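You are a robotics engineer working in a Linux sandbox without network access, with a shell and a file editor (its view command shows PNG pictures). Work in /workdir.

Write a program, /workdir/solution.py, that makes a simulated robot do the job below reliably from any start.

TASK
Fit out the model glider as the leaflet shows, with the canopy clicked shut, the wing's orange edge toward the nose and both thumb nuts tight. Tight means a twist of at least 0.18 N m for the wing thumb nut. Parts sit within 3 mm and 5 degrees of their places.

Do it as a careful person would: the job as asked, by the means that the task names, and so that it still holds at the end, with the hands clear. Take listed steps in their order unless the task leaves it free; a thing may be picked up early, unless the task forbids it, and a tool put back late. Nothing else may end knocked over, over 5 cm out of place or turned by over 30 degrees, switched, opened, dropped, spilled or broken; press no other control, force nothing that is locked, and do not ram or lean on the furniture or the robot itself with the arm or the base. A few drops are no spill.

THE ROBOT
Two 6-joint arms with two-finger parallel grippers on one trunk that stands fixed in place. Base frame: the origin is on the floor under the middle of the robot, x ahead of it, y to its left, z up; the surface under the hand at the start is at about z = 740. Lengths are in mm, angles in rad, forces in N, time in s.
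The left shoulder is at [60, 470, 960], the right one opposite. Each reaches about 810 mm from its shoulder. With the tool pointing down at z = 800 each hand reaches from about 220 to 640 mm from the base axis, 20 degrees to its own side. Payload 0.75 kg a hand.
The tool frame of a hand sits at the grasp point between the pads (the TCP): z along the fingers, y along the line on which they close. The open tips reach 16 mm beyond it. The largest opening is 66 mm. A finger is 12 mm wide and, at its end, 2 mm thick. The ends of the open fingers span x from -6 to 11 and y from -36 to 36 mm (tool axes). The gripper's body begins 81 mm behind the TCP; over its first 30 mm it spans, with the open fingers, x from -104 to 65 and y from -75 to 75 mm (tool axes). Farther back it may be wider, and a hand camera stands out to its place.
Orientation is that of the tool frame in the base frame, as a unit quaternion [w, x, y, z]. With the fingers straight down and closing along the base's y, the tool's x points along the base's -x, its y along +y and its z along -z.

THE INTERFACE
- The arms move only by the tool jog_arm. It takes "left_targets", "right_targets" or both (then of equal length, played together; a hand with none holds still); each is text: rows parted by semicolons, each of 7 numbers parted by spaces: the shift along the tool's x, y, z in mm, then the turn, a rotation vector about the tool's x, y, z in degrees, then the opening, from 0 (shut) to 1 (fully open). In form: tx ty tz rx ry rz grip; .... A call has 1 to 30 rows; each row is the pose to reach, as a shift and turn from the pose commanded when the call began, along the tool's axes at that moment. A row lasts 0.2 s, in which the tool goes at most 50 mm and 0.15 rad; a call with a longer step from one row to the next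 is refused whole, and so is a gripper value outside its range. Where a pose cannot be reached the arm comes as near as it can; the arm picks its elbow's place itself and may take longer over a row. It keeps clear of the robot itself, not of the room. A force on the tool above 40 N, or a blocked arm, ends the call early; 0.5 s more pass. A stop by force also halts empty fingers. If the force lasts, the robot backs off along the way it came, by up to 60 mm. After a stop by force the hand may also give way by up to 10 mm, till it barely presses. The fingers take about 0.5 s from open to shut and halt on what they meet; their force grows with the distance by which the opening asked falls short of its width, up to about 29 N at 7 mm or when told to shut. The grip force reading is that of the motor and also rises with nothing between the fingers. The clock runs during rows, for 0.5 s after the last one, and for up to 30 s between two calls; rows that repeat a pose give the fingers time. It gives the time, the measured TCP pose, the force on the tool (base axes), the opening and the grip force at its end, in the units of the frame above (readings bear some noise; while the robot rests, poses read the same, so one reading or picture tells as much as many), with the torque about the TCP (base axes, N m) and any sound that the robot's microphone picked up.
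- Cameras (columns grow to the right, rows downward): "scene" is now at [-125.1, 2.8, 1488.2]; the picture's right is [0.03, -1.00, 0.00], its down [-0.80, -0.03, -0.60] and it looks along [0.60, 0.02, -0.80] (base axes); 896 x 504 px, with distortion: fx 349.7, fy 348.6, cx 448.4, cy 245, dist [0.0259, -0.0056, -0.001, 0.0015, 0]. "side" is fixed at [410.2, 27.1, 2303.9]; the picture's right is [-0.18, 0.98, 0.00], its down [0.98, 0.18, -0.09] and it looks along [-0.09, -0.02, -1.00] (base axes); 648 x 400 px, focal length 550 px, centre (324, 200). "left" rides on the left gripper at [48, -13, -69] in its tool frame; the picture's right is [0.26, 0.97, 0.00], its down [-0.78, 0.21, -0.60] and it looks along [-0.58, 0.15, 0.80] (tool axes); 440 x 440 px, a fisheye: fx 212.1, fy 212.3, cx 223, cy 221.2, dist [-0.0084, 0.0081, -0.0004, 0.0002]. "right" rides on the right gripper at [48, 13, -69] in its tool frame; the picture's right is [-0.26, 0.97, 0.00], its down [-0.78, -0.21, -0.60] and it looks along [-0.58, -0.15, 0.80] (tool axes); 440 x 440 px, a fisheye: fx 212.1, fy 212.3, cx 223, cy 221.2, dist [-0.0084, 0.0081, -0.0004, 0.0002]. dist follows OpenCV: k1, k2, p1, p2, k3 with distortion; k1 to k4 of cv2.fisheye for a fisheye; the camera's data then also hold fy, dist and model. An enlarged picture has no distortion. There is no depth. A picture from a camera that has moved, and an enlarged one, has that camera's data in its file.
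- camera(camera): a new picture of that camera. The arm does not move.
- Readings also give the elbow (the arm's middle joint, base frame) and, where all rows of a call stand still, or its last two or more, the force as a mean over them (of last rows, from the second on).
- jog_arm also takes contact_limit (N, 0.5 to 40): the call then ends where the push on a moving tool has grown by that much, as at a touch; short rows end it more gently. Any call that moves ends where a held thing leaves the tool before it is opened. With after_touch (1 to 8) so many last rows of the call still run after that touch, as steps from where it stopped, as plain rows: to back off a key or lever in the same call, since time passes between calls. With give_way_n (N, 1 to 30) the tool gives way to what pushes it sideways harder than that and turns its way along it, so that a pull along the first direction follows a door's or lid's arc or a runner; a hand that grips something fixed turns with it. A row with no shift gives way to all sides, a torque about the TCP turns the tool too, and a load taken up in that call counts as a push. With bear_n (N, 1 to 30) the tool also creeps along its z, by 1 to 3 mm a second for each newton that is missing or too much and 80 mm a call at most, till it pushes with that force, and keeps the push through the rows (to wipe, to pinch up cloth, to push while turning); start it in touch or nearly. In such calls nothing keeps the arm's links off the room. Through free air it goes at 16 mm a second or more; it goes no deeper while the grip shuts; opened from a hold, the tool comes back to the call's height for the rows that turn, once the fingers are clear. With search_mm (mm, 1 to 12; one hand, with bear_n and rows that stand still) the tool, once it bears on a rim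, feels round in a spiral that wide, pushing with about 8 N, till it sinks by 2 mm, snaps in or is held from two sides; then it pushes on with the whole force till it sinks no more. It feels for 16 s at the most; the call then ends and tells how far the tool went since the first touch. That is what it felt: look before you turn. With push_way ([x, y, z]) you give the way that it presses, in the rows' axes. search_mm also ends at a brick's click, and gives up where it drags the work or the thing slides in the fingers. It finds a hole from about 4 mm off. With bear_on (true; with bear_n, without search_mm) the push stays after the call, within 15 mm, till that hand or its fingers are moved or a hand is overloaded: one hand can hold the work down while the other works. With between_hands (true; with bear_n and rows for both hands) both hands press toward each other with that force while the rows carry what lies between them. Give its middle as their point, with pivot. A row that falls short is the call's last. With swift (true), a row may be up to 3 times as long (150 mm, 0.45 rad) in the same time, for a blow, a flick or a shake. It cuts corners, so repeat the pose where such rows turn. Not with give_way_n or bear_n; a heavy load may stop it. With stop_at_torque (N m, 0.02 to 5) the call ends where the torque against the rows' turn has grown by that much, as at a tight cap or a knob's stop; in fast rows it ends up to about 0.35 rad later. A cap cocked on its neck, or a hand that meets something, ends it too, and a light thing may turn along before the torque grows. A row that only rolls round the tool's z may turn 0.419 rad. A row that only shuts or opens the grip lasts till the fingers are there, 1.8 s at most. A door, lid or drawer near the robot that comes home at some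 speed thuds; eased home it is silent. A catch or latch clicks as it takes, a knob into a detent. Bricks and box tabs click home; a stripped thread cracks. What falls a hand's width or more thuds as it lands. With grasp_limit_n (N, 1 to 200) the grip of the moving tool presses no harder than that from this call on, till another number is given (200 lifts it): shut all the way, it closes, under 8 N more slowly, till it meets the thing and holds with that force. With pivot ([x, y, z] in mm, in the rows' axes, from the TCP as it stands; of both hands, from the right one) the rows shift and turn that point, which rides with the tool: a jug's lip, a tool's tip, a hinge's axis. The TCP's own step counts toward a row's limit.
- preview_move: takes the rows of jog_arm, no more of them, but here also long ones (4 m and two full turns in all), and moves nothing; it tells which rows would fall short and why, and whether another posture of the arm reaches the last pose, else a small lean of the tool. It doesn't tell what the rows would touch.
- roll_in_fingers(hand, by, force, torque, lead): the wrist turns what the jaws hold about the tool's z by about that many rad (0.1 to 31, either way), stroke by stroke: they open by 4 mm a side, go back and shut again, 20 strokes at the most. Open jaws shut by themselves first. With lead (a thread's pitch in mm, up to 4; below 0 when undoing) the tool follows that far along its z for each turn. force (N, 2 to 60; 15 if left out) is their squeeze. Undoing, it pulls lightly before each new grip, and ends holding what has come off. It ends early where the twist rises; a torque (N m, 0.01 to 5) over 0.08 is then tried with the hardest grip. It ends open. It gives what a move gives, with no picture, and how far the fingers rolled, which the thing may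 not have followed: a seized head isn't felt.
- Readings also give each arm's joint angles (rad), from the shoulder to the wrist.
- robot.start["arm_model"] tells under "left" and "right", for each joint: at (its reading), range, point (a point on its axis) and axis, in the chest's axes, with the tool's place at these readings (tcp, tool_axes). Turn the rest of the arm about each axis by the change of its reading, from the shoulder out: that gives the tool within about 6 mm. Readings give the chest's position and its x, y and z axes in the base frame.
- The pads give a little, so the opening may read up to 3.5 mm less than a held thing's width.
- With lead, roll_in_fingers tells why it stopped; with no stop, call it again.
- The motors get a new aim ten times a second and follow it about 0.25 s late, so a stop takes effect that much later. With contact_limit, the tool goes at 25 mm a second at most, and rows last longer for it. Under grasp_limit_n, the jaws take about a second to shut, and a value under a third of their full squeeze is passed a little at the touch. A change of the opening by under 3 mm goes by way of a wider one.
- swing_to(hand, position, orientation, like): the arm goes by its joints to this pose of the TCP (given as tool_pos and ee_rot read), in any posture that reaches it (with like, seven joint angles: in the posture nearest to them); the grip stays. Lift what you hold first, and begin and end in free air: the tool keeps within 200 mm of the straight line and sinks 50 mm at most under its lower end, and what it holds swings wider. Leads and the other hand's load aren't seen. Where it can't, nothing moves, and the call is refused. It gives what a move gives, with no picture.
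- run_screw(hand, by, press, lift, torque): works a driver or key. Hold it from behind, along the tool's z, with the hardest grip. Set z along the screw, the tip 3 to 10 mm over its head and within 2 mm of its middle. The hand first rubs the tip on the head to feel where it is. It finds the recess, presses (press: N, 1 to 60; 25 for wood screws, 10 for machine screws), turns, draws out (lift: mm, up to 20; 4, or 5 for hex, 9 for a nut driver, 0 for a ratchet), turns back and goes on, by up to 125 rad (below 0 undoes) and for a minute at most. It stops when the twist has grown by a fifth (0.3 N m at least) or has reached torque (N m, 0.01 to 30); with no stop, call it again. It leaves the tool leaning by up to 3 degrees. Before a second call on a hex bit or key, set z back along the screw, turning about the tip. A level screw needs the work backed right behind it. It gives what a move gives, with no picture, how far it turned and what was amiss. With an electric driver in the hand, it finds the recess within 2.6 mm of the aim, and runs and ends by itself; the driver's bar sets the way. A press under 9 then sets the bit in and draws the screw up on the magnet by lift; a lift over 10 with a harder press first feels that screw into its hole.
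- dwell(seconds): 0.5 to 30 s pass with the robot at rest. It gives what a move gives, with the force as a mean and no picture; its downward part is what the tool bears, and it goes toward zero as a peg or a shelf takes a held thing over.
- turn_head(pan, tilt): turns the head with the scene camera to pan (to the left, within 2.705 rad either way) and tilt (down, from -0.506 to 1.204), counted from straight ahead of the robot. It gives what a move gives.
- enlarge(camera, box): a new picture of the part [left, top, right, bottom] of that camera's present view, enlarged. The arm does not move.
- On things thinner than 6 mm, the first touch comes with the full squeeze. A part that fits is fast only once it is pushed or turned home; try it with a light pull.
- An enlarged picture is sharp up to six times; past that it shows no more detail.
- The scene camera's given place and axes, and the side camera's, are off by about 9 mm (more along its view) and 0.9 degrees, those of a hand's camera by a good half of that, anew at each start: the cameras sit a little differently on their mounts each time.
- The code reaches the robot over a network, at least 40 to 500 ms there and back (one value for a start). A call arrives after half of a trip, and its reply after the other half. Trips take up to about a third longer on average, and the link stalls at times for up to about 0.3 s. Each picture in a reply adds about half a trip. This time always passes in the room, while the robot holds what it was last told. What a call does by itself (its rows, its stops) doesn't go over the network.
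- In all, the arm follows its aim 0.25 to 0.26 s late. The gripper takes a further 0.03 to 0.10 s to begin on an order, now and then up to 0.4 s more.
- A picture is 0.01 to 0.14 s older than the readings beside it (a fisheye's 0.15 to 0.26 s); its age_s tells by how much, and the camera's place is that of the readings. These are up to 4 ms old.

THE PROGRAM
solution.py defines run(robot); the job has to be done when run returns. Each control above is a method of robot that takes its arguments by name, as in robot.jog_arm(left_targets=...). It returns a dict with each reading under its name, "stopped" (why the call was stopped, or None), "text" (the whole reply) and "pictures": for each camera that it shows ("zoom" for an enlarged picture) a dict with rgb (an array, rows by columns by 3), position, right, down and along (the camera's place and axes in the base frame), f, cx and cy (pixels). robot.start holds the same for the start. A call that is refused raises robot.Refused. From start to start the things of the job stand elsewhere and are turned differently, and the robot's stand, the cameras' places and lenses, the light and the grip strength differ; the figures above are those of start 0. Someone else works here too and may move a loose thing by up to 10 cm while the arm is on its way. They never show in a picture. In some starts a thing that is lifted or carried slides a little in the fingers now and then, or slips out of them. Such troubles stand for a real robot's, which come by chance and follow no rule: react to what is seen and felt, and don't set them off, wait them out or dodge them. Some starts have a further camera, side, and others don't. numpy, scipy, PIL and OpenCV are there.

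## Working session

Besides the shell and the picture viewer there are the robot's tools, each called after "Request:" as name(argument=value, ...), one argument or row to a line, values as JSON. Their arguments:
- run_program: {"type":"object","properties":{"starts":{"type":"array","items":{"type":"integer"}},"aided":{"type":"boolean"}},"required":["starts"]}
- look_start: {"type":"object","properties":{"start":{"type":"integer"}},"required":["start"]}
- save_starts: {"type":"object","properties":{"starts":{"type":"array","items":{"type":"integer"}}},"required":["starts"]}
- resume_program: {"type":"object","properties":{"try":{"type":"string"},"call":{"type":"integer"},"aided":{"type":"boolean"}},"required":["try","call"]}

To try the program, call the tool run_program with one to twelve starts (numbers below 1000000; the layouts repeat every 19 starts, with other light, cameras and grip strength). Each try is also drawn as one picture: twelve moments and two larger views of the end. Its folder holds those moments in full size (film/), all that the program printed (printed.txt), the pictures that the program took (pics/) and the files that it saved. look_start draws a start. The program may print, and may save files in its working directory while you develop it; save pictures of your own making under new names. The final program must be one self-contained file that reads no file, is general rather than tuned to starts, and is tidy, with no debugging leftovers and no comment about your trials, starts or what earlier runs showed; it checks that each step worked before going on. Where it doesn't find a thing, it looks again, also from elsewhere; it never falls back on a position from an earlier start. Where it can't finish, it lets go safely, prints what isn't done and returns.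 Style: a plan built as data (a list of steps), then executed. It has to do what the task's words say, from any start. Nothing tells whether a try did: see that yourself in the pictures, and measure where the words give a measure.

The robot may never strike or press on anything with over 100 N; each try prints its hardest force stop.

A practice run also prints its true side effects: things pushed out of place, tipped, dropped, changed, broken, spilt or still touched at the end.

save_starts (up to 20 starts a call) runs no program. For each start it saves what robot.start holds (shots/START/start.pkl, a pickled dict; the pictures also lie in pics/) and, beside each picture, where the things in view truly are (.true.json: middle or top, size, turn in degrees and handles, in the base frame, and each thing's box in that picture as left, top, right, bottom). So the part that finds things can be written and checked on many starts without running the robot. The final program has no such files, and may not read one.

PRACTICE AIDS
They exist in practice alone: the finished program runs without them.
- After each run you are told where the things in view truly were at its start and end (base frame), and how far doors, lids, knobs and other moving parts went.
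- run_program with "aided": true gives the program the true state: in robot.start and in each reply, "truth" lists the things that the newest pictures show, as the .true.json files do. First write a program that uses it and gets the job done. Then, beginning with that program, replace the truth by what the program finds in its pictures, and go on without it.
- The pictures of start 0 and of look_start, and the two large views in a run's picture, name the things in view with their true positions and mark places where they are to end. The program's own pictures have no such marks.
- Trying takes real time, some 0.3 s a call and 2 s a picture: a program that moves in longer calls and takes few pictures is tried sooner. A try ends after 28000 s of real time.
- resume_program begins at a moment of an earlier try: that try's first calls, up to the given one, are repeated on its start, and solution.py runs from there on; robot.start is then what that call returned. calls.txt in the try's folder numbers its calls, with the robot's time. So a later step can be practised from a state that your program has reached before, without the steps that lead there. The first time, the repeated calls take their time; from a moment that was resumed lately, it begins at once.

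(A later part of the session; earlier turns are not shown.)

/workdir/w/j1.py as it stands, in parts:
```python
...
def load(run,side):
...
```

View /workdir/w/m.png

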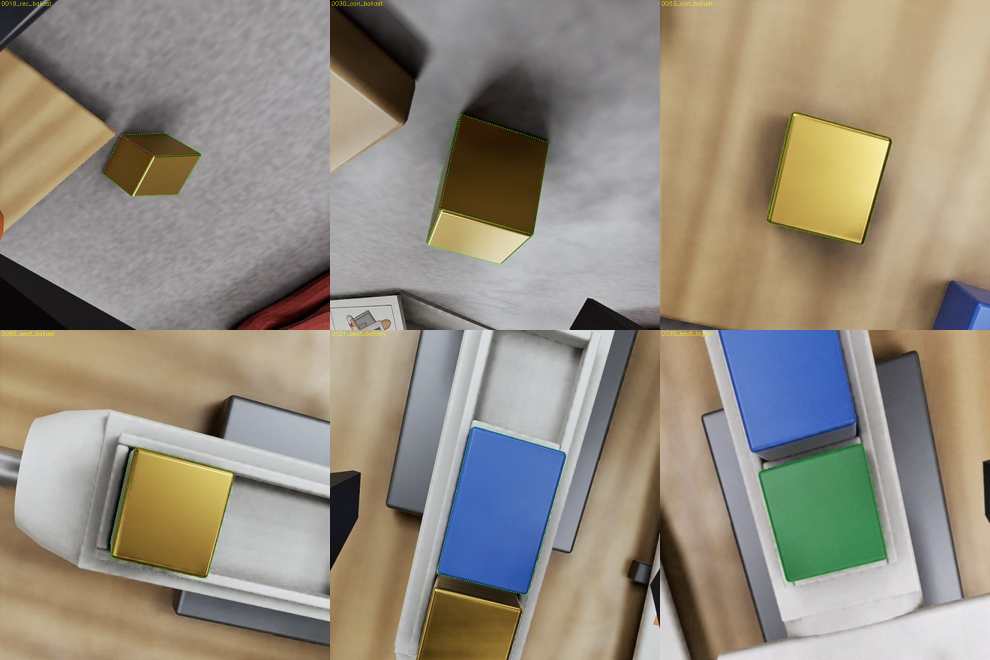

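```bash
cd /workdir && cat src/d_arm.py
```

```text
# ---------------------------------------------------------------- arms

UPPER_ARM = np.array([59.55, 0, 300])
FOREARM = 300.0
WRIST_TO_TCP = 199.7
SHOULDER = {"left": np.array([60, 470, 960.0]), "right": np.array([60, -470, 960.0])}
JOINT_SIGNS = {"left": np.array([-1, 1, 1, -1, 1, -1]), "right": np.ones(6)}
# The elbow is kept bent and the wrist away from its singular posture, inside the joints' true ranges.
JOINT_LOW = np.array([-1.3, -1.0, 0.5, -1.9, 0.35, -2.95])
JOINT_HIGH = np.array([1.7, 1.15, 2.55, 1.9, 2.12, 2.95])
# How far a joint sags, how far it trails a slow command because of friction, and how its moves scatter.
SAG = np.array([0, 20, 10, 0, 0, 0]) / 1000
TRAIL = np.array([5.5, 12, 6.5, 2, 1.5, 4]) / 1000
SCATTER = np.array([1.4, 2, 2.8, 1.8, 2.2, 2.5]) / 1000
# Joints that keep still best when their command is in the middle of the friction's dead band.
CENTRED = np.array([True, False, True, False, False, False])
JOINT_SETS = np.array(list(itertools.product((0, 1), repeat=6)))
FULL_GAP = 66.0


def spin(axis, angles):
    """Rotations about the y (1) or z (2) axis by an array of angles."""
    R = np.zeros(np.shape(angles) + (3, 3))
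    i, j = (axis + 1) % 3, (axis + 2) % 3
    R[..., axis, axis] = 1
    R[..., i, i] = R[..., j, j] = np.cos(angles)
    R[..., j, i] = np.sin(angles)
    R[..., i, j] = -R[..., j, i]
    return R


def forward(side, joints):
    """TCP poses and elbow places in the base frame, for one set of joint angles or for many."""
    q = np.moveaxis(joints * JOINT_SIGNS[side], -1, 0)
    upper = spin(2, q[0]) @ spin(1, q[1])
    fore = upper @ spin(1, q[2])
    elbow = SHOULDER[side] + upper @ UPPER_ARM
    T = np.zeros(q.shape[1:] + (4, 4))
    T[..., :3, :3] = fore @ spin(2, q[3]) @ spin(1, q[4]) @ spin(2, q[5])
    T[..., :3, 3] = elbow + FOREARM * fore[..., 2] + WRIST_TO_TCP * T[..., :3, 2]
    T[..., 3, 3] = 1
    return T, elbow


def backward(side, T):
    """Joint angles for TCP poses in the base frame. For poses out of reach the arm points at them."""
    x, y, z = np.moveaxis(T[..., :3, 3] - WRIST_TO_TCP * T[..., :3, 2] - SHOULDER[side], -1, 0)
    length, lead = np.linalg.norm(UPPER_ARM), np.arctan2(UPPER_ARM[0], UPPER_ARM[2])
    bend = np.arccos(np.clip((x * x + y * y + z * z - length ** 2 - FOREARM ** 2) / (2 * length * FOREARM), -1, 0.98))
    waist = np.arctan2(y, x)
    lift = np.arctan2(np.hypot(x, y), z) - np.arctan2(FOREARM * np.sin(bend), length + FOREARM * np.cos(bend))
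    M = np.swapaxes(spin(2, waist) @ spin(1, lift + bend), -1, -2) @ T[..., :3, :3]
    wrist = np.arctan2(M[..., 1, 2], M[..., 0, 2]), np.arccos(np.clip(M[..., 2, 2], -1, 1)), np.arctan2(M[..., 2, 1], -M[..., 2, 0])
    return np.stack([waist, lift - lead, bend + lead, *wrist], -1) * JOINT_SIGNS[side]


def joint_room(joints):
    """How far, in rad, joint angles stay from the nearest limit."""
    return np.minimum(joints - JOINT_LOW, JOINT_HIGH - joints).min(-1)


def screw(twist):
    return pose(rotation(twist[3:]), twist[:3])


class Calibration:
    """A Kalman filter over what stands between an arm's readings and its true pose in the kit frame.

    The state holds the base's error, the joints' offsets, their play at the present posture and the
    error of the camera's mount.
    """
    BASE, OFFSETS, PLAY, MOUNT = (slice(k, k + 6) for k in range(0, 24, 6))
    PLAY_SPREAD = np.array([1.2, 1.5, 2, 3, 3, 3]) / 1000

    def __init__(self, side, base, mount):
        self.side, self.first_base, self.mount = side, base, mount
        self.state = np.zeros(24)
        self.covariance = np.diag(np.r_[16, 16, 5, np.array([0.4, 0.4, 1.2, 1, 1.2, 1.2, 2.5, 2.5, 2.5]) * DEG,
                                        self.PLAY_SPREAD, 0.3, 0.3, 0.4, np.full(3, 0.35 * DEG)] ** 2)

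    def base(self):
        return screw(self.state[self.BASE]) @ self.first_base

    def offsets(self):
        return self.state[self.OFFSETS] + self.state[self.PLAY]

    def hand(self, joints):
        return self.base() @ forward(self.side, joints + self.offsets())[0] @ TIP

    def joints(self, T):
        return backward(self.side, inverse(self.base()) @ T @ inverse(TIP)) - self.offsets()

    def camera_in_hand(self):
        return screw(self.state[self.MOUNT]) @ self.mount

    def camera(self, joints):
        return self.hand(joints) @ self.camera_in_hand()

    def slopes(self, joints):
        here, state, columns = self.camera(joints), self.state, []
        for step in np.eye(24) * 1e-5:
            self.state = state + step
            columns.append(twist_between(here, self.camera(joints)) / 1e-5)
        self.state = state
        return np.array(columns).T

    def doubt(self, joints):
        """The covariance of the camera's pose."""
        J = self.slopes(joints)
        return J @ self.covariance @ J.T

    def moved(self, distance):
        """The play of the joints is drawn anew as they move by so many rad."""
        kept = np.ones(24)
        kept[self.PLAY] = np.exp(-0.03 - distance / 0.3)
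        self.state = self.state * kept
        self.covariance = self.covariance * np.outer(kept, kept)
        self.covariance[self.PLAY, self.PLAY] += np.diag(self.PLAY_SPREAD ** 2 * (1 - kept[self.PLAY] ** 2))

    def learn(self, joints, camera, covariance):
        """Takes in where the camera was seen to be, as a fit that began from this filter's belief."""
        change = twist_between(self.camera(joints), camera)
        self.covariance = self.covariance * max(1, (4 + change @ np.linalg.solve(self.doubt(joints), change)) / 10)
        for _ in range(2):
            J = self.slopes(joints)
            gain = self.covariance @ J.T @ np.linalg.inv(J @ self.covariance @ J.T)
            self.state = self.state + gain @ twist_between(self.camera(joints), camera)
        self.covariance = self.covariance - gain @ (J @ self.covariance @ J.T - covariance) @ gain.T


class Trouble(Exception):
    """Something went otherwise than planned."""


class Hand:
    """One arm with its gripper. Joint angles are as read; poses are true ones in the kit frame.

    The arm takes only moves relative to its last command, so the hand keeps a belief about that
    command, its aim, and corrects it whenever the readings show how far the joints trail.
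    """

    def __init__(self, robot, side, sounds):
        self.robot, self.side, self.sounds = robot, side, sounds
        self.calibration = None
        self.holding = self.hold = None
        self.hold_support = self.held_gap = 0.0
        self.take_readings(robot.start)
        self.given_mount = inverse(self.read_pose) @ View(robot.start["pictures"][side]).given
        self.set_lead(np.zeros(6))
        self.opening = FULL_GAP

    def take_readings(self, reply):
        def reading(name):
            return np.array(reply[f"{self.side}_{name}"], float)
        self.read_pose = pose(Rotation.from_quat(np.roll(reading("ee_rot"), -1)).as_matrix(), reading("tool_pos"))
        self.joints = np.delete(reading("joint angles"), 2)
        self.joints[:3] = backward(self.side, pose(forward(self.side, self.joints)[0], self.read_pose[:3, 3]))[:3]
        self.gap = float(reading("finger_gap"))
        self.force = reading("mean force" if f"{self.side}_mean force" in reply else "wrist_force")
        self.torque = reading("wrist_torque")

    def pose(self):
        return self.calibration.hand(self.joints)

    def held_pose(self):
        return self.pose() @ self.hold

    def as_read(self, way):
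        """A direction of the kit frame in the base axes of the readings."""
        return self.read_pose[:3, :3] @ self.pose()[:3, :3].T @ way

    def resistance(self, way):
        """The force that the hand meets along a direction."""
        return float(-self.force @ self.as_read(way))

    def twist(self, axis):
        """The torque about an axis that the hand meets when it turns clockwise."""
        return float(self.torque @ self.as_read(axis))

    def lead(self):
        return backward(self.side, self.aim) + SAG - self.joints

    def set_lead(self, lead):
        self.aim = forward(self.side, self.joints - SAG + lead)[0]

    def note_trailing(self, planned, moved):
        """Corrects the aim after a move in free air, where the joints that moved trail as planned."""
        lead, followed = self.lead(), moved * np.sign(planned) > 0.0015
        expected = np.where(followed, planned, np.clip(lead, -TRAIL, TRAIL))
        trust = np.minimum(np.where(followed, 0.3, 0.6) + np.abs(moved).max() / 0.15, 1)
        self.set_lead(lead + trust * (expected - lead))

    def jog(self, aims, **options):
        """Makes one call with a row for each commanded TCP pose. Returns why it was stopped, if it was."""
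        rows = [np.r_[D[:3, 3], rotvec(D) / DEG, self.opening / FULL_GAP] for D in inverse(self.aim) @ aims]
        text = "; ".join(" ".join(f"{value:.3f}" for value in row) for row in rows)
        reply = self.robot.jog_arm(**{f"{self.side}_targets": text}, **options)
        before, self.aim = self.joints, self.aim @ screw(np.r_[rows[-1][:3], rows[-1][3:6] * DEG])
        self.take_readings(reply)
        self.calibration.moved(np.abs(self.joints - before))
        self.sounds += re.findall(r"\w+", str(reply.get("heard", "")))
        if reply["stopped"] or "bear_n" in options:
            self.set_lead(np.zeros(6))
        return reply["stopped"]

    def command(self, aims, opening=None, rest=0, **options):
        """Plays commanded TCP poses as rows. The grip changes with the first of them."""
        self.opening = self.opening if opening is None else float(np.clip(opening, 0, FULL_GAP))
        aims = list(aims) + [aims[-1]] * rest
        for first in range(0, len(aims), 30):
            stopped = self.jog(aims[first:first + 30], **options)
            if stopped:
                return stopped
        return None

    def rows_through(self, commands, step):
        """Evenly spaced poses along a path of joint angles, none too far from the one before."""
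        marks = np.linspace(0, len(commands) - 1, 20 * (len(commands) - 1) + 1)
        fine = np.stack([np.interp(marks, np.arange(len(commands)), q) for q in np.transpose(commands)], 1)
        T = forward(self.side, fine)[0]
        turns = np.linalg.norm(np.diff(T[:, :3, :3], axis=0), axis=(1, 2)) / np.sqrt(2)
        shifts = np.linalg.norm(np.diff(T[:, :3, 3], axis=0), axis=1)
        effort = np.r_[0, np.cumsum(np.maximum(shifts / step, turns / min(step / 50, 0.135)))]
        rows = np.linspace(0, effort[-1], int(effort[-1]) + 2)[1:]
        return list(forward(self.side, np.stack([np.interp(rows, effort, q) for q in fine.T], 1))[0])

    def follow(self, *legs, step=45.0, free=True, **options):
        """Goes along paths of joint angles, leading each joint by what it sags and trails."""
        rows, before, commands = [], self.joints, [backward(self.side, self.aim)]
        lead = np.clip(self.lead(), -TRAIL, TRAIL)
        for leg in legs:
            commands = commands[-1:]
            for after in leg:
                lead = np.where(np.abs(after - before) > 0.002, np.sign(after - before) * TRAIL * (1 if step < 10 else 0.8), lead)
                commands += [before + 0.1 * (after - before) - SAG + lead, after - SAG + lead]
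                before = after
            rows += self.rows_through(commands, step)
        start = self.joints
        stopped = self.command(rows, **options)
        if free and not stopped:
            moved = np.abs(self.joints - start)
            self.note_trailing(lead, np.sign(lead) * moved * (moved > 0.004))
        return stopped

    def line(self, start, end):
        """Joint angles along a straight line."""
        twist = twist_between(start, end)
        count = int(max(np.linalg.norm(twist[:3]) / 20, np.linalg.norm(twist[3:]) / 0.1)) + 1
        return self.calibration.joints(np.array([nudge(start, twist * (k + 1) / count) for k in range(count)]))

    def go(self, *targets, **options):
        legs = [self.line(a, b) for a, b in zip((self.pose(),) + targets, targets)]
        if joint_room(np.vstack(legs)).min() < -0.25:
            raise Trouble(f"the {self.side} hand can't reach that far")
        return self.follow(*legs, **options)

    def miss(self, target, way):
        """The twist to a target, weighted by what matters on a move along the way, and the weights."""
        along = np.outer(way, way)
        weights = block_diag(np.eye(3) - 0.6 * along, (0.4 * np.eye(3) + 0.3 * along) / DEG)
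        return weights @ twist_between(self.pose(), target), weights

    def creep(self, target, way=Z, free=True):
        """A small exact move. Joints whose scatter would do more harm than good stay still. Tells whether any moved."""
        miss, weights = self.miss(target, way)
        here, lead = self.pose(), self.lead()
        J = weights @ np.array([twist_between(here, T) for T in self.calibration.hand(self.joints + 1e-5 * np.eye(6))]).T / 1e-5
        changes = np.linalg.pinv(J * JOINT_SETS[:, None]) @ miss * JOINT_SETS
        doubts = (0.7 * SCATTER + 0.06 * np.abs(np.sign(changes) * TRAIL - lead) + 0.04 * np.abs(changes)) * JOINT_SETS
        change = changes[(((changes @ J.T - miss) ** 2).sum(1) + ((doubts * np.linalg.norm(J, axis=0)) ** 2).sum(1)).argmin()]
        if not change.any():
            return False
        start, lead = self.joints, np.where(change, np.sign(change) * TRAIL, lead * ~CENTRED)
        commands = [backward(self.side, self.aim), start + 0.2 * change - SAG + lead, start + change - SAG + lead]
        if not self.command(self.rows_through(commands, 3 if free else 2), rest=1 if free else 2) and free:
            self.note_trailing(lead, (self.joints - start) * (change != 0))
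        return True

    def settle(self, target, way=Z, within=0.8, tries=3):
        """Creeps on till the readings put the hand at the target."""
        for _ in range(tries):
            if np.linalg.norm(self.miss(target, way)[0]) < within or not self.creep(target, way):
                break

    def push(self, way, distance, **options):
        """Moves the command on along a direction, whatever the hand meets."""
        steps = np.linspace(0, distance, int(abs(distance) / 2) + 2)[1:]
        return self.command([shift(self.as_read(way) * s) @ self.aim for s in steps], rest=2, **options)

    def wring(self, point, axis, angle):
        """Turns the command on clockwise about an axis through a point, whatever the hand meets."""
        centre = apply(self.aim @ TIP @ inverse(self.pose()), point)
        return self.command([shift(centre) @ turn(self.as_read(axis), -angle) @ shift(-centre) @ self.aim], rest=2)

    def seek(self, way):
        """Presses along a direction and feels round for an opening."""
        own_way = self.pose()[:3, :3].T @ way
        if not self.command([self.aim], rest=2, bear_n=5, search_mm=4, push_way=own_way.round(4).tolist()):
            # A search that runs out leaves the command far from the hand. Any stop brings it back.
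            self.push(way, 12, contact_limit=0.5)

    def relax(self):
        """Takes the load off a hand that leans on something, without moving it."""
        self.command(self.rows_through([backward(self.side, self.aim), self.joints - SAG], 4), rest=1)

    def grip(self, opening, **options):
        return self.command([self.aim], opening=opening, **options)
```

```bash
cd /workdir && cat src/f_world.py; cat dev/wrap.py
```

```text
# ---------------------------------------------------------------- keeping track of the work

WELL_SEEN = 0.42
# Fits of a held part: how far it starts out slid, its doubt, the reaches in the wide and in all views, and a handicap.
HOLD_TRIES = [(0, ((1.0, 0.6, 1.0), (1.2, 2, 0.8)), (), (16, 7, 3), 0),
              (0, ((4, 1, 4), (3, 10, 3)), (), (45, 20, 8, 3), 0.05),
              *[(slid, ((6, 1, 6), (3, 15, 3)), (35, 16), (25, 10, 4), 0.05) for slid in (0, -15, 15)]]


class World:
    """Where the board, the fuselage, the parts and the hands are believed to be."""
    FUSELAGE_FLOOR = spread((0.6, 0.6, 0.03), (0.03, 0.03, 0.25))

    def __init__(self, robot):
        self.robot = robot
        self.sounds = []
        self.hands = {side: Hand(robot, side, self.sounds) for side in ("left", "right")}
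        self.table, self.board = Body(TABLE, np.eye(4)), Body(BOARD, np.eye(4))
        self.fuselage = Body(FUSELAGE, shift(10, 0, 0))
        self.fuselage_doubt = np.linalg.inv(spread((8, 8, 0.03), (0.03, 0.03, 3)))
        self.parts = [Part(name) for name in KINDS for _ in range(2 if name in ("nut", "sensor") else 1)]
        self.base = self.seen = self.glider_home = None
        self.viewpoints = defaultdict(list)

    def other(self, hand):
        return self.hands["left" if hand.side == "right" else "right"]

    def held(self):
        return [hand.holding for hand in self.hands.values() if hand.holding]

    def glider(self):
        return [self.fuselage] + [part for part in self.parts if part.seat]

    def seat_pose(self, seat, out=0.0):
        return self.fuselage.T @ seat.T @ shift(0, 0, out)

    def standing(self, *but):
        """All bodies at rest whose places are known."""
        away = self.held() + list(but)
        return [self.board, self.fuselage] + [p for p in self.parts if p.T is not None and p not in away]

    def relief(self, *but):
        return Relief(self.standing(*but), self.base)

    def disturb(self, shift_mm=1.5, turn_deg=1.0):
        """Notes that the glider has been touched and may have slid."""
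        self.fuselage_doubt = self.fuselage_doubt + np.linalg.inv(spread((shift_mm, shift_mm, 1e-3), (1e-3, 1e-3, turn_deg)))

    def scenery(self, view, *more):
        """The bodies in a view; the fingers in it only hide things."""
        return [self.table] + self.standing(*more) + view.masks + list(more)

    def support(self, body, view):
        return Edges(view, body, self.scenery(view, *([body] if isinstance(body, Part) else []))).support()

    @staticmethod
    def guess_board(view, gaps):
        """The pose in the base frame at which the board best accounts for the colour of wood, with gaps of some size filled."""
        cell, guesses = 5, []
        colour = view.rgb.astype(np.float32) + 12
        yellow = np.clip((colour[..., 1] - colour[..., 2]) / colour.sum(2), 0, 0.12)
        grid = np.mgrid[-500:501:cell, -850:851:cell].transpose(1, 2, 0)
        pattern = np.pad(np.ones(2 * BOARD_HALF // cell, np.float32), 12)
        for yaw in np.arange(-45, 46, 2.5) * DEG:
            frame = shift(450, 0, TABLE_HEIGHT + BOARD_THICKNESS) @ turn(Z, yaw)
            pixels = view.project(apply(frame, np.c_[grid.reshape(-1, 2), np.zeros(grid.size // 2)]))
            wood = cv2.morphologyEx(view.read(yellow, pixels.reshape(grid.shape)), cv2.MORPH_CLOSE, np.ones((gaps // cell + 1, 1)))
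            match = cv2.matchTemplate(wood, pattern, cv2.TM_CCOEFF_NORMED)
            corner = np.unravel_index(match.argmax(), match.shape)
            guesses.append((match.max(), frame @ shift(*(grid[corner] + (np.array(pattern.shape) - 1) * cell / 2), 0)))
        return max(guesses, key=lambda g: g[0])[1]

    def find_board(self, picture):
        """Finds the board in a picture of the scene camera and sets up the kit frame. Tells whether it did."""
        view, kit, results = View(picture), [self.board, self.fuselage], []
        for guess in [T @ shift(0, along, 0) for T in [self.guess_board(view, gaps) for gaps in (0, 60, 120)] for along in (0, -25, 25)]:
            view.T, view.masks = inverse(guess) @ view.given, [Body(PLATFORM, inverse(guess), mask=True)]
            fit([(view, kit, self.scenery(view))], [unknown([view] + view.masks, spread((25, 25, 10), (1, 1, 2)))], (10, 6, 4, 3))
            results.append((np.mean([self.support(body, view) for body in kit]), view.T))
        support, view.T = max(results, key=lambda r: r[0])
        if support < 0.42:
            return False
        # The board lies level on the table, whatever the error of the camera's mount.
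        seen, eye = view.given @ inverse(view.T), view.given[:3, 3]
        place = eye + swing_onto(seen[:3, 2], Z) @ (seen[:3, 3] - eye)
        self.base = inverse(pose(turn(Z, rotvec(seen)[2]), (*place[:2], TABLE_HEIGHT + BOARD_THICKNESS)))
        for side, hand in self.hands.items():
            hand.calibration = Calibration(side, self.base, inverse(TIP) @ hand.given_mount)
        return True

    @staticmethod
    def find_fingers(hand, views):
        """Finds where the camera truly sits on a hand, from the outline of the open fingers."""
        fingers = Body(finger_pair(hand.gap, FINGER), np.eye(4))
        bodies = [fingers, Body(finger_pair(hand.gap, *KNUCKLE), np.eye(4), mask=True), Body(BACKDROP, np.eye(4))]
        given = inverse(TIP) @ hand.given_mount
        for view in views:
            view.T = given
        fit([(view, [fingers], bodies) for view in views], [unknown(views, spread((4, 4, 8), 0.4, given))], (35, 20, 8, 3))
        hand.calibration.mount = views[0].T
        return max(Edges(view, fingers, bodies).support() for view in views) > 0.6

    def snap(self, hand):
        """Takes a picture with a hand's camera."""
        view = View(self.robot.camera(camera=hand.side)["pictures"][hand.side])
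        hand.read_pose = view.given @ inverse(hand.given_mount)
        hand.joints = backward(hand.side, hand.read_pose)
        return view

    def zoom(self, hand, view, point, span):
        """An enlarged picture of the surroundings of a point in the hand's present view."""
        half = np.clip(view.focal[0] * np.arctan(span / np.linalg.norm(point - view.T[:3, 3])), 37, 115)
        middle = np.clip(view.project(point)[0], half, view.size - half)
        box = [int(v) for v in np.r_[middle - half, middle + half]]
        close = View(self.robot.enlarge(camera=hand.side, box=box)["pictures"]["zoom"])
        close.T, close.masks = view.T @ inverse(view.given) @ close.given, view.masks
        return close

    def look(self, hand, view=None):
        """Learns from pictures where the hand, the glider and the part in the fingers are."""
        view, calibration, part = view or self.snap(hand), hand.calibration, hand.holding
        view.T = calibration.camera(hand.joints)
        view.masks = [Body(shape, hand.pose(), mask=True) for shape in (finger_pair(hand.gap, FINGER, *KNUCKLE), PALM)]
        view.masks.append(Body(PLATFORM, self.base, mask=True))
        views = [view]
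        if part:
            part.T = hand.held_pose()
            views.append(self.zoom(hand, view, part.middle(), min(part.kind.radius + 15, 75)))
            self.fit_hold(hand, views)
            view.masks.append(Body(part.shape, hand.held_pose(), mask=True))
        covariance = self.track(views, calibration.doubt(hand.joints))
        calibration.learn(hand.joints, view.T, covariance)
        if part:
            part.T = hand.held_pose()
        return view

    def glider_support(self, view):
        """How well a view bears out the glider's pose; None if it shows too little of the glider."""
        matches = np.concatenate([Edges(view, body, self.scenery(view)).matches() for body in self.glider()])
        return matches.mean() if len(matches) > 120 else None

    def move_glider(self, T):
        """Takes the fuselage to be at a new pose, with all that is fitted to it."""
        motion = T @ np.linalg.inv(self.fuselage.T)
        for body in self.glider():
            body.T = motion @ body.T

    def relocate(self, view, span, spacing):
        """Searches round the glider's place for one that suits a view clearly better. Tells whether there is one."""
        glider, before = self.glider(), self.fuselage.T
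        results = [(max((self.seen or 0) + 0.07, 0.36), before)]
        for x, y in itertools.product(np.arange(-span, span + 1, spacing), repeat=2):
            self.move_glider(shift(x, y, 0) @ before)
            doubt = spread((0.6 * spacing, 0.6 * spacing, 0.03), (0.03, 0.03, 3 + spacing / 5))
            fit([(view, glider, self.scenery(view))], [unknown(glider, doubt)], (40, 20, 8, 3), 6)
            results.append((self.glider_support(view) or 0, self.fuselage.T))
        best = max(results, key=lambda r: r[0])[1]
        self.move_glider(best)
        return best is not before

    def track(self, views, doubt):
        """As fit_views, with a search if the glider doesn't seem to be where it was."""
        cameras = views + views[0].masks
        before = [camera.T for camera in cameras]
        covariance = self.fit_views(views, doubt)
        if self.seen is not None and self.seen < WELL_SEEN and self.relocate(views[0], 16, 16):
            for camera, T in zip(cameras, before):
                camera.T = T
            self.disturb(2, 1)
            covariance = self.fit_views(views, doubt)
        return covariance

    def fit_views(self, views, doubt):
        """Fits the camera and the glider to a picture and its enlargements. Returns the covariance of the camera's pose."""
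        view, glider = views[0], self.glider()
        unknowns = [unknown(views + view.masks, np.linalg.inv(doubt)), unknown(glider, np.linalg.inv(self.fuselage_doubt))]
        near = max(view.T[2, 3] - 50, 90)
        blur = view.focal[0] * np.sqrt(np.trace(doubt[:3, :3] + self.fuselage_doubt[:3, :3]) / near ** 2 + np.trace(doubt[3:, 3:]))
        reaches = (45, 25, 12, 5, 3) if blur > 12 else (22, 8, 3) if blur > 5 else (12, 5, 3)
        sights = [(each, [self.board] + glider, self.scenery(each)) for each in views]
        seen = fit(sights[:1], unknowns, reaches)
        if len(views) > 1:
            seen = fit(sights, unknowns, (9, 4))
        covariance = np.linalg.inv(seen + block_diag(*[u.information for u in unknowns]))
        self.fuselage_doubt = np.diag(np.maximum(np.diag(covariance[6:, 6:]), 1 / np.diag(self.FUSELAGE_FLOOR)))
        self.seen = self.glider_support(view)
        return covariance[:6, :6]

    def fit_hold(self, hand, views):
        """Measures how the held part sits between the fingers, allowing that it has slid."""
        part, T, results = hand.holding, hand.pose(), []
        sights = [(view, [part], self.scenery(view, part)) for view in views]
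        for slid, doubt, first, reaches, handicap in HOLD_TRIES:
            part.T = T @ shift(slid, 0, 0) @ hand.hold
            unknowns = [unknown([Body(None, T), part], spread(*doubt, T))]
            fit(sights[:1], unknowns, first)
            fit(sights, unknowns, reaches)
            results.append((np.mean([self.support(part, view) for view in views]) - handicap, inverse(T) @ part.T))
            if results[-1][0] > 0.76:
                break
        hand.hold_support, hand.hold = max(results, key=lambda r: r[0])

    def fit_part(self, part, view, information, reaches):
        """Fits a part that stands still to a picture. Returns how well the picture bears it out."""
        fit([(view, [part], self.scenery(view, part))], [unknown([Body(None, shift(part.middle())), part], information)], reaches)
        return self.support(part, view)

import functools
def safe(f):
    def g(*a,**k):
        try: return f(*a,**k)
        except Exception as e: log('DEVERR',repr(e)[:100])
    return g
@safe
def ck(o,name):
    os.makedirs('ck',exist_ok=True); dump(o,'ck/%s%04d.pkl'%(name,ROB.n if ROB else 0))
def jpg(name,im): os.makedirs('ck',exist_ok=True); cv2.imwrite('ck/%04d_%s.jpg'%(ROB.n,name),im,[cv2.IMWRITE_JPEG_QUALITY,88])
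def r1(v): return '['+' '.join('%.1f'%x for x in np.ravel(v)).replace('-0.0','0').replace('.0','')+']'
def r2(v): return '['+' '.join('%.2f'%x for x in np.ravel(v)).replace('0.','.')+']'
LASTZOOM=[None]
_zoom=World.zoom
def zoom(world,*a,**k): LASTZOOM[0]=_zoom(world,*a,**k); return LASTZOOM[0]
World.zoom=zoom
_look=World.look
def look(world,hand,view=None,**k):
    view=view or world.snap(hand); ck((world,hand.side,view),'look'); LASTZOOM[0]=view
    T0=hand.pose(); H0=hand.hold
    view=_look(world,hand,view,**k)
    @safe
    def rest():
        log('see',hand.side[0],'d',r1(tw(T0,hand.pose())),'fus',r1(tw(shift(10,0,0),world.fuselage.T)[[0,1,5]]),'sup',world.seen and float(world.seen),
            *(['hold',r1(tw(hand.pose()@H0,hand.held_pose())),hand.hold_support] if hand.holding else []))
        ck((world,hand.side,view,LASTZOOM[0] if hand.holding else None),'seen')
    rest()
    return view
World.look=look
def fx(hand): return r1(hand.force)
def wrap_log(owner,name,fmt,pre=None):
    f=getattr(owner,name) if isinstance(owner,type) else globals()[name]
    def g(*a,**k):
        if pre: safe(pre)(*a,**k)
        t=time.process_time(); r=f(*a,**k); dt=time.process_time()-t; m=safe(fmt)(r,*a,**k)
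        if m is not None: log(name,*m,*(['%.0fs'%dt] if dt>4 else []))
        return r
    setattr(owner,name,g) if isinstance(owner,type) else globals().__setitem__(name,g)
def lie(p): return None if p.T is None else r1(p.middle())+' up'+r2(p.T[2,:3])
def shot(world,part,view,tag):
    if part.T is not None and view is not None: jpg(tag+'_'+part.name,draw(view,[part],world.scenery(view,part),2))
wrap_log(None,'recognise',lambda r,w,p,v,pl:(shot(w,p,v,'rec'),(p.name,r1(pl),float(r),lie(p)))[1],lambda w,p,v,pl:ck((w,p,v,pl),'rec_'+p.name))
wrap_log(None,'confirm',lambda r,w,h,p:(shot(w,p,LASTZOOM[0],'con'),ck((w,p,LASTZOOM[0]),'con'),(p.name,r,lie(p),p.T is not None and w.support(p,LASTZOOM[0])))[2])
wrap_log(None,'plan_route',lambda r,w,p,g:(p.name,None) if r is None else (p.name,float(r.cost),r.hand.side,'z',r2(r.pick[:3,2]),'w',r.grasp.width,'stage',None if r.staging is None else r1(r.staging[:3,3])+r2(r.staging[2,:3])))
wrap_log(None,'pick_up',lambda r,w,p,ro:(p.name,r,'gap',ro.hand.gap,fx(ro.hand)))
wrap_log(None,'set_down',lambda r,w,h,*a:(h.side,))
wrap_log(None,'press_on',lambda r,*a:(r.side,r1(r.pose()[:3,3]),'z',r2(r.pose()[:3,2]),fx(r)))
wrap_log(None,'plan_strokes',lambda r,*a:(r[0].side,len(r[1]),'lean',round(angle_between(r[1][0][:3,2],-Z)/DEG)))
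wrap_log(None,'turn_nut',lambda r,w,h,s,g,o,sn:('out',float(o),r))
wrap_log(None,'slide_glider',lambda r,w,g:(r1(tw(g,w.fuselage.T)),))
wrap_log(None,'plan_slide',lambda r,w,g,re:(r1(tw(shift(10,0,0),g)),float(r[0]),r[1].side,r1(r[2][:3,3]),r2(r[2][:3,2])))
wrap_log(World,'relocate',lambda r,w,*a:(r,r1(tw(shift(10,0,0),w.fuselage.T))))
wrap_log(World,'move_glider',lambda r,w,T:(r1(tw(shift(10,0,0),T)),fx(w.hands['left']),fx(w.hands['right'])) if sys._getframe(3).f_code.co_name=='slide_glider' else None)
def _ms(r,w,h,p):
    home=p.T; p.T=r.T; safe(shot)(w,p,LASTZOOM[0],'seat'); p.T=home; ck((w,p,LASTZOOM[0]),'seat')
    return (p.name,'sup %.2f out %.1f beside %.1f turned %.1f'%r[:4])
wrap_log(None,'measure_seating',_ms)
def ms(m): return (r1(m.offset()),'rot',r1(tw(m.target(m.out()),m.hand.pose())[3:]),'F',fx(m.hand))
for n in('look','line_up','try_mouth','feel_for_mouth','push_home','back_off'): wrap_log(Mating,n,lambda r,m,*a:ms(m))
wrap_log(Hand,'push',lambda r,h,way,d,**k:(h.side[0],float(d),r1(h.pose()[:3,3]),fx(h)))
wrap_log(Hand,'creep',lambda r,h,T,*a,**k:(h.side[0],r1(tw(T,h.pose())),fx(h)) if r else None)
wrap_log(Hand,'grip',lambda r,h,o,**k:(float(o),h.gap,r1(h.pose()[:3,3])))
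wrap_log(Hand,'twist',lambda r,h,a:(r,'gap',h.gap,r1(h.pose()[:3,3]),'yaw %.3f'%np.arctan2(*h.pose()[1::-1,1]),fx(h)))
@safe
def report(world):
    for t in true_parts(START):
        ps=[p for p in world.parts if p.name==t.name and p.T is not None]
        p=min(ps,key=lambda p:np.linalg.norm(p.middle()-t.middle())) if ps else None
        log('FOUND',t.name,'tilt',t.tilt,*(('MISSING',) if p is None else (r1(p.middle()-t.middle()),'tilt',round(angle_between(p.T[:3,2],Z)/DEG))))
def cheat(world):
    for t in true_parts(START):
        p=[p for p in world.parts if p.name==t.name and p.T is None][0]; p.T=t.T
        if t.tilt>45: p.T=p.kind.resting(-Z if t.tilt>150 else Y if p.name=='sensor' else X,0.4,*t.middle()[:2],0 if (np.abs(t.middle()[:2])<BOARD_HALF).all() else -12)
    for p in world.parts:
        if p.T is None: p.T=HOLDERS[p.name]
        p.expected=False
class TimeUp(BaseException): pass
LIMIT=[1e9]
_jog=Hand.jog
def jog(h,*a,**k):
    if ROB.t>LIMIT[0]: raise TimeUp()
    return _jog(h,*a,**k)
Hand.jog=jog
def attempt(world,skill,*a):
    try: skill(world,*a)
    except (Trouble,ROB.Refused) as e: log('TROUBLE',repr(e)); return str(e)
    except Exception as e: log('TROUBLE',traceback.format_exc()); return repr(e)[:80]
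_carry_out=carry_out
def carry_out(world,step):
    log('=====',step.title); ck((world,step.title),'step')
    r=_carry_out(world,step)
    if step.title.startswith('see where'): report(world)
    ROB.save(); return r
_run=run
# the plan holds the unwrapped skills
PLAN=[s._replace(skill=globals()[s.skill.__name__]) for s in PLAN]
def run(robot):
    global PLAN,ATTEMPTS
    robot=Rec(robot); t0=time.time(); PLAN,ATTEMPTS,LIMIT[0]=choose(PLAN)
    try: _run(robot)
    except TimeUp: log('TIME UP'); print('time up')
    finally: robot.save(); log('wall',time.time()-t0,robot.wall,time.process_time())
def only(plan,*words,find=False):
    keep=[s for s in plan[2:-1] if any(w in s.title for w in words)]
    return plan[:1]+(plan[1:2] if find else [Step('cheat',cheat)])+keep+plan[-1:]
```

```bash
cd /workdir && ls runs/018_start57/ck | grep -E "^0(40|41|42|43).*jpg"; python3 - <<'E'
import pickle,numpy as np
c=pickle.load(open('runs/018_start57/calls.pkl','rb'))
print(type(c),len(c))
for i in range(408,422):
    r=c[i]
    print(i,[type(x) for x in r] if i==408 else '')
    print(str(r)[:700])
E
```

```text
0406_seat_nut.jpg
0409_seat_nut.jpg
0421_seat_nut.jpg
0436_seat_nut.jpg
<class 'list'> 464
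408 [<class 'int'>, <class 'str'>, <class 'dict'>, <class 'dict'>]
(409, 'enlarge', {'camera': 'right', 'box': [158, 121, 279, 242]}, {'stopped': None, 'text': '3.25 times; it has an f, cx and cy of its own', '3.25 times; it has an f, cx and cy of its own': ''})
409 
(410, 'jog_arm', {'right_targets': '1.053 -1.025 -5.815 0.400 0.331 0.034 0.667; 0.026 -0.795 -2.187 0.402 0.271 -0.028 0.667; -1.554 -0.196 3.567 0.313 0.121 -0.110 0.667; -3.227 0.499 9.284 0.226 -0.029 -0.189 0.667; -3.227 0.499 9.284 0.226 -0.029 -0.189 0.667'}, {'stopped': None, 'text': "t: 671.2\nleft_tool_pos: [344.9, 471.2, 1066.9]\nleft_ee_rot: [0.034, -0.005, 0.999, -0.005]\nleft_wrist_force: [1.3, 1.0, -0.1]\nleft_wrist_torque: [0.01, 0.0, 0.01]\nleft_finger_gap: 66.0\nleft_grip_force: 0.0\nleft_joint angles: [-0.01, -0.29, 0.0, 1.855, 0.01, 1.51, -0.002]\nleft_elbow: [31.0, 469.9, 1264.1]\nright_tool_pos: [440.0, -47.1, 864.0]\nright_ee_rot: [0.016, 0.999, 0.03, 0.017]\nright_wri
410 
(411, 'jog_arm', {'right_targets': '-1.292 -1.229 0.483 0.066 -0.051 -0.210 0.667; -1.845 -2.526 1.648 0.441 -0.147 -0.316 0.667; -1.845 -2.526 1.648 0.441 -0.147 -0.316 0.667'}, {'stopped': None, 'text': "t: 672.6\nleft_tool_pos: [344.9, 471.2, 1066.9]\nleft_ee_rot: [0.034, -0.005, 0.999, -0.005]\nleft_wrist_force: [0.5, -0.3, -0.5]\nleft_wrist_torque: [0.0, 0.04, 0.05]\nleft_finger_gap: 66.0\nleft_grip_force: 0.0\nleft_joint angles: [-0.01, -0.29, 0.0, 1.855, 0.01, 1.51, -0.002]\nleft_elbow: [31.0, 469.9, 1264.1]\nright_tool_pos: [438.6, -44.9, 864.1]\nright_ee_rot: [0.01, 0.999, 0.032, 0.013]\nright_wrist_force: [5.6, 5.0, -0.8]\nright_wrist_torque: [-0.07, 0.01, -0.1]\nright_finger_gap: 
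411 
(412, 'jog_arm', {'right_targets': '0.720 1.339 0.552 -0.318 0.171 -0.024 0.667; 0.720 1.339 0.552 -0.318 0.171 -0.024 0.667'}, {'stopped': None, 'text': "t: 673.9\nleft_tool_pos: [344.9, 471.2, 1066.9]\nleft_ee_rot: [0.034, -0.005, 0.999, -0.005]\nleft_wrist_force: [0.4, 1.2, -0.7]\nleft_wrist_torque: [0.02, 0.01, -0.01]\nleft_finger_gap: 66.0\nleft_grip_force: 0.1\nleft_joint angles: [-0.01, -0.29, 0.0, 1.855, 0.01, 1.51, -0.002]\nleft_elbow: [31.0, 469.9, 1264.1]\nright_tool_pos: [438.1, -45.8, 864.2]\nright_ee_rot: [0.013, 0.999, 0.032, 0.011]\nright_wrist_force: [-8.7, -8.5, -2.1]\nright_wrist_torque: [0.15, -0.02, -0.03]\nright_finger_gap: 43.8\nright_grip_force: 0.1\nright_joint angle
412 
(413, 'jog_arm', {'right_targets': '-0.001 0.102 1.075 -0.047 0.075 -0.039 0.667; -0.001 0.102 1.075 -0.047 0.075 -0.039 0.667'}, {'stopped': None, 'text': "t: 675.1\nleft_tool_pos: [344.9, 471.2, 1066.9]\nleft_ee_rot: [0.034, -0.005, 0.999, -0.005]\nleft_wrist_force: [0.2, 0.1, 0.7]\nleft_wrist_torque: [0.0, 0.01, -0.03]\nleft_finger_gap: 66.0\nleft_grip_force: 0.0\nleft_joint angles: [-0.01, -0.29, 0.0, 1.855, 0.01, 1.51, -0.002]\nleft_elbow: [31.0, 469.9, 1264.1]\nright_tool_pos: [439.3, -45.8, 860.3]\nright_ee_rot: [0.012, 0.999, 0.033, 0.015]\nright_wrist_force: [12.4, 12.5, -0.4]\nright_wrist_torque: [0.0, 0.1, 0.02]\nright_finger_gap: 43.8\nright_grip_force: 0.0\nright_joint angles: [
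413 
(414, 'jog_arm', {'right_targets': '0.000 0.000 0.000 0.000 0.000 0.000 0.000'}, {'stopped': None, 'text': "t: 676.9\nleft_tool_pos: [344.9, 471.2, 1066.9]\nleft_ee_rot: [0.034, -0.005, 0.999, -0.005]\nleft_wrist_force: [0.2, -0.5, -0.4]\nleft_mean force: [0.12, -0.02, -0.01]\nleft_wrist_torque: [0.02, -0.01, -0.01]\nleft_finger_gap: 66.0\nleft_grip_force: 0.0\nleft_joint angles: [-0.01, -0.29, 0.0, 1.855, 0.01, 1.51, -0.002]\nleft_elbow: [31.0, 469.9, 1264.1]\nright_tool_pos: [438.6, -46.8, 860.5]\nright_ee_rot: [0.014, 0.999, 0.033, 0.014]\nright_wrist_force: [4.1, 4.1, 0.5]\nright_mean force: [3.78, 4.38, -0.48]\nright_wrist_torque: [0.01, -0.06, 0.0]\nright_finger_gap: 24.6\nright_grip_f
414 
(415, 'jog_arm', {'right_targets': '0.001 -0.207 -0.004 0.001 0.000 7.723 0.000; 0.031 -0.423 -0.008 0.001 0.000 15.446 0.000; 0.204 -0.734 -0.207 0.033 0.021 22.947 0.000; 1.669 -2.143 -2.584 0.430 0.256 28.005 0.000; 1.768 -2.333 -2.585 0.449 0.229 35.728 0.000; 1.892 -2.508 -2.585 0.467 0.199 43.451 0.000; 2.038 -2.664 -2.584 0.484 0.169 51.173 0.000; 2.205 -2.799 -2.581 0.499 0.138 58.896 0.000; 2.387 -2.910 -2.578 0.514 0.106 66.619 0.000; 2.584 -2.994 -2.574 0.527 0.073 74.342 0.000; 2.790 -3.051 -2.568 0.538 0.039 82.065 0.000; 3.003 -3.080 -2.562 0.549 0.004 89.787 0.000; 3.218 -3.079 -2.555 0.557 -0.033 97.510 0.000; 3.431 -3.049 -2.547 0.565 -0.070 105.233 0.000; 3.639 -2.991 -2.53
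415 
(416, 'jog_arm', {'right_targets': '-0.001 -0.219 -0.001 -0.000 0.000 7.723 0.000; 0.027 -0.435 -0.003 -0.000 0.001 15.446 0.000; 0.084 -0.646 -0.006 -0.000 0.001 23.169 0.000; 0.168 -0.847 -0.010 -0.000 0.002 30.891 0.000; 0.279 -1.034 -0.015 -0.000 0.003 38.614 0.000; 0.413 -1.205 -0.021 -0.000 0.004 46.337 0.000', 'stop_at_torque': 0.15}, {'stopped': None, 'text': "t: 686.9\nleft_tool_pos: [344.9, 471.2, 1067.0]\nleft_ee_rot: [0.034, -0.005, 0.999, -0.005]\nleft_wrist_force: [0.4, 0.3, 0.0]\nleft_wrist_torque: [0.0, 0.0, 0.01]\nleft_finger_gap: 66.0\nleft_grip_force: 0.0\nleft_joint angles: [-0.01, -0.29, 0.0, 1.855, 0.01, 1.51, -0.002]\nleft_elbow: [31.0, 469.9, 1264.1]\nright_tool_pos: 
416 
(417, 'jog_arm', {'right_targets': '0.000 0.000 0.000 0.000 0.000 0.000 0.667'}, {'stopped': None, 'text': "t: 688.1\nleft_tool_pos: [344.9, 471.2, 1067.0]\nleft_ee_rot: [0.034, -0.005, 0.999, -0.005]\nleft_wrist_force: [0.9, -0.1, -0.1]\nleft_mean force: [0.16, -0.19, -0.08]\nleft_wrist_torque: [-0.02, 0.06, -0.01]\nleft_finger_gap: 66.0\nleft_grip_force: 0.1\nleft_joint angles: [-0.01, -0.29, 0.0, 1.855, 0.01, 1.51, -0.002]\nleft_elbow: [31.0, 469.9, 1264.1]\nright_tool_pos: [441.1, -46.8, 868.2]\nright_ee_rot: [0.021, 0.685, 0.728, 0.006]\nright_wrist_force: [-1.4, -1.8, 1.1]\nright_mean force: [2.47, 2.87, 1.47]\nright_wrist_torque: [0.05, -0.07, -0.01]\nright_finger_gap: 43.6\nright_gri
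417 
(418, 'jog_arm', {'right_targets': '0.502 0.608 5.991 0.447 -0.587 -0.141 0.667; 0.526 0.812 6.001 0.485 -0.557 -7.773 0.667; 0.580 1.015 6.009 0.522 -0.526 -15.405 0.667; 0.660 1.207 6.017 0.558 -0.492 -23.037 0.667; 0.765 1.387 6.024 0.593 -0.457 -30.669 0.667; 0.894 1.550 6.031 0.626 -0.420 -38.301 0.667; 1.044 1.695 6.036 0.658 -0.380 -45.933 0.667; 1.213 1.818 6.040 0.688 -0.339 -53.565 0.667; 1.397 1.917 6.042 0.717 -0.296 -61.197 0.667; 1.594 1.990 6.044 0.745 -0.251 -68.829 0.667; 1.799 2.037 6.044 0.770 -0.204 -76.461 0.667; 2.010 2.056 6.043 0.794 -0.154 -84.093 0.667; 2.222 2.047 6.040 0.816 -0.103 -91.725 0.667; 2.432 2.011 6.037 0.837 -0.049 -99.357 0.667; 2.636 1.947 6.032 0.85
418 
(419, 'jog_arm', {'right_targets': '0.028 0.211 -0.001 0.000 -0.000 -7.632 0.667; 0.085 0.416 0.000 0.000 -0.001 -15.264 0.667; 0.167 0.612 0.002 -0.000 -0.001 -22.896 0.667; 0.276 0.796 0.005 -0.000 -0.001 -30.528 0.667; 0.408 0.965 0.009 -0.001 -0.001 -38.160 0.667; 0.560 1.114 0.014 -0.001 -0.002 -45.793 0.667; 0.732 1.242 0.020 -0.001 -0.002 -53.425 0.667; 0.732 1.242 0.020 -0.001 -0.002 -53.425 0.667'}, {'stopped': None, 'text': "t: 697.4\nleft_tool_pos: [344.9, 471.2, 1067.0]\nleft_ee_rot: [0.034, -0.005, 0.999, -0.005]\nleft_wrist_force: [1.1, -0.7, 0.3]\nleft_wrist_torque: [0.02, 0.01, 0.05]\nleft_finger_gap: 66.0\nleft_grip_force: 0.0\nleft_joint angles: [-0.01, -0.29, 0.0, 1.855, 0
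419 
(420, 'camera', {'camera': 'right'}, {'stopped': None, 'text': 'taken', 'taken': ''})
420 
(421, 'enlarge', {'camera': 'right', 'box': [124, 134, 280, 291]}, {'stopped': None, 'text': '2.45 times; it has an f, cx and cy of its own', '2.45 times; it has an f, cx and cy of its own': ''})
421 
(422, 'jog_arm', {'right_targets': '0.994 -1.974 -6.092 0.475 0.466 -0.136 0.667; 1.926 -3.893 -12.211 0.951 0.931 -0.272 0.667; 1.489 -5.555 -18.341 1.453 1.419 -1.010 0.667; -0.086 -6.986 -24.462 1.972 1.931 -2.239 0.667; -0.086 -6.986 -24.462 1.972 1.931 -2.239 0.667'}, {'stopped': None, 'text': "t: 700.8\nleft_tool_pos: [344.9, 471.2, 1067.0]\nleft_ee_rot: [0.034, -0.005, 0.999, -0.005]\nleft_wrist_force: [0.5, 0.1, 0.3]\nleft_wrist_torque: [0.0, -0.02, 0.02]\nleft_finger_gap: 66.0\nleft_grip_force: 0.1\nleft_joint angles: [-0.01, -0.29, 0.0, 1.855, 0.01, 1.51, -0.002]\nleft_elbow: [31.0, 469.9, 1264.1]\nright_tool_pos: [438.1, -42.1, 869.3]\nright_ee_rot: [0.012, 0.999, 0.046, 0.02]\nri
```

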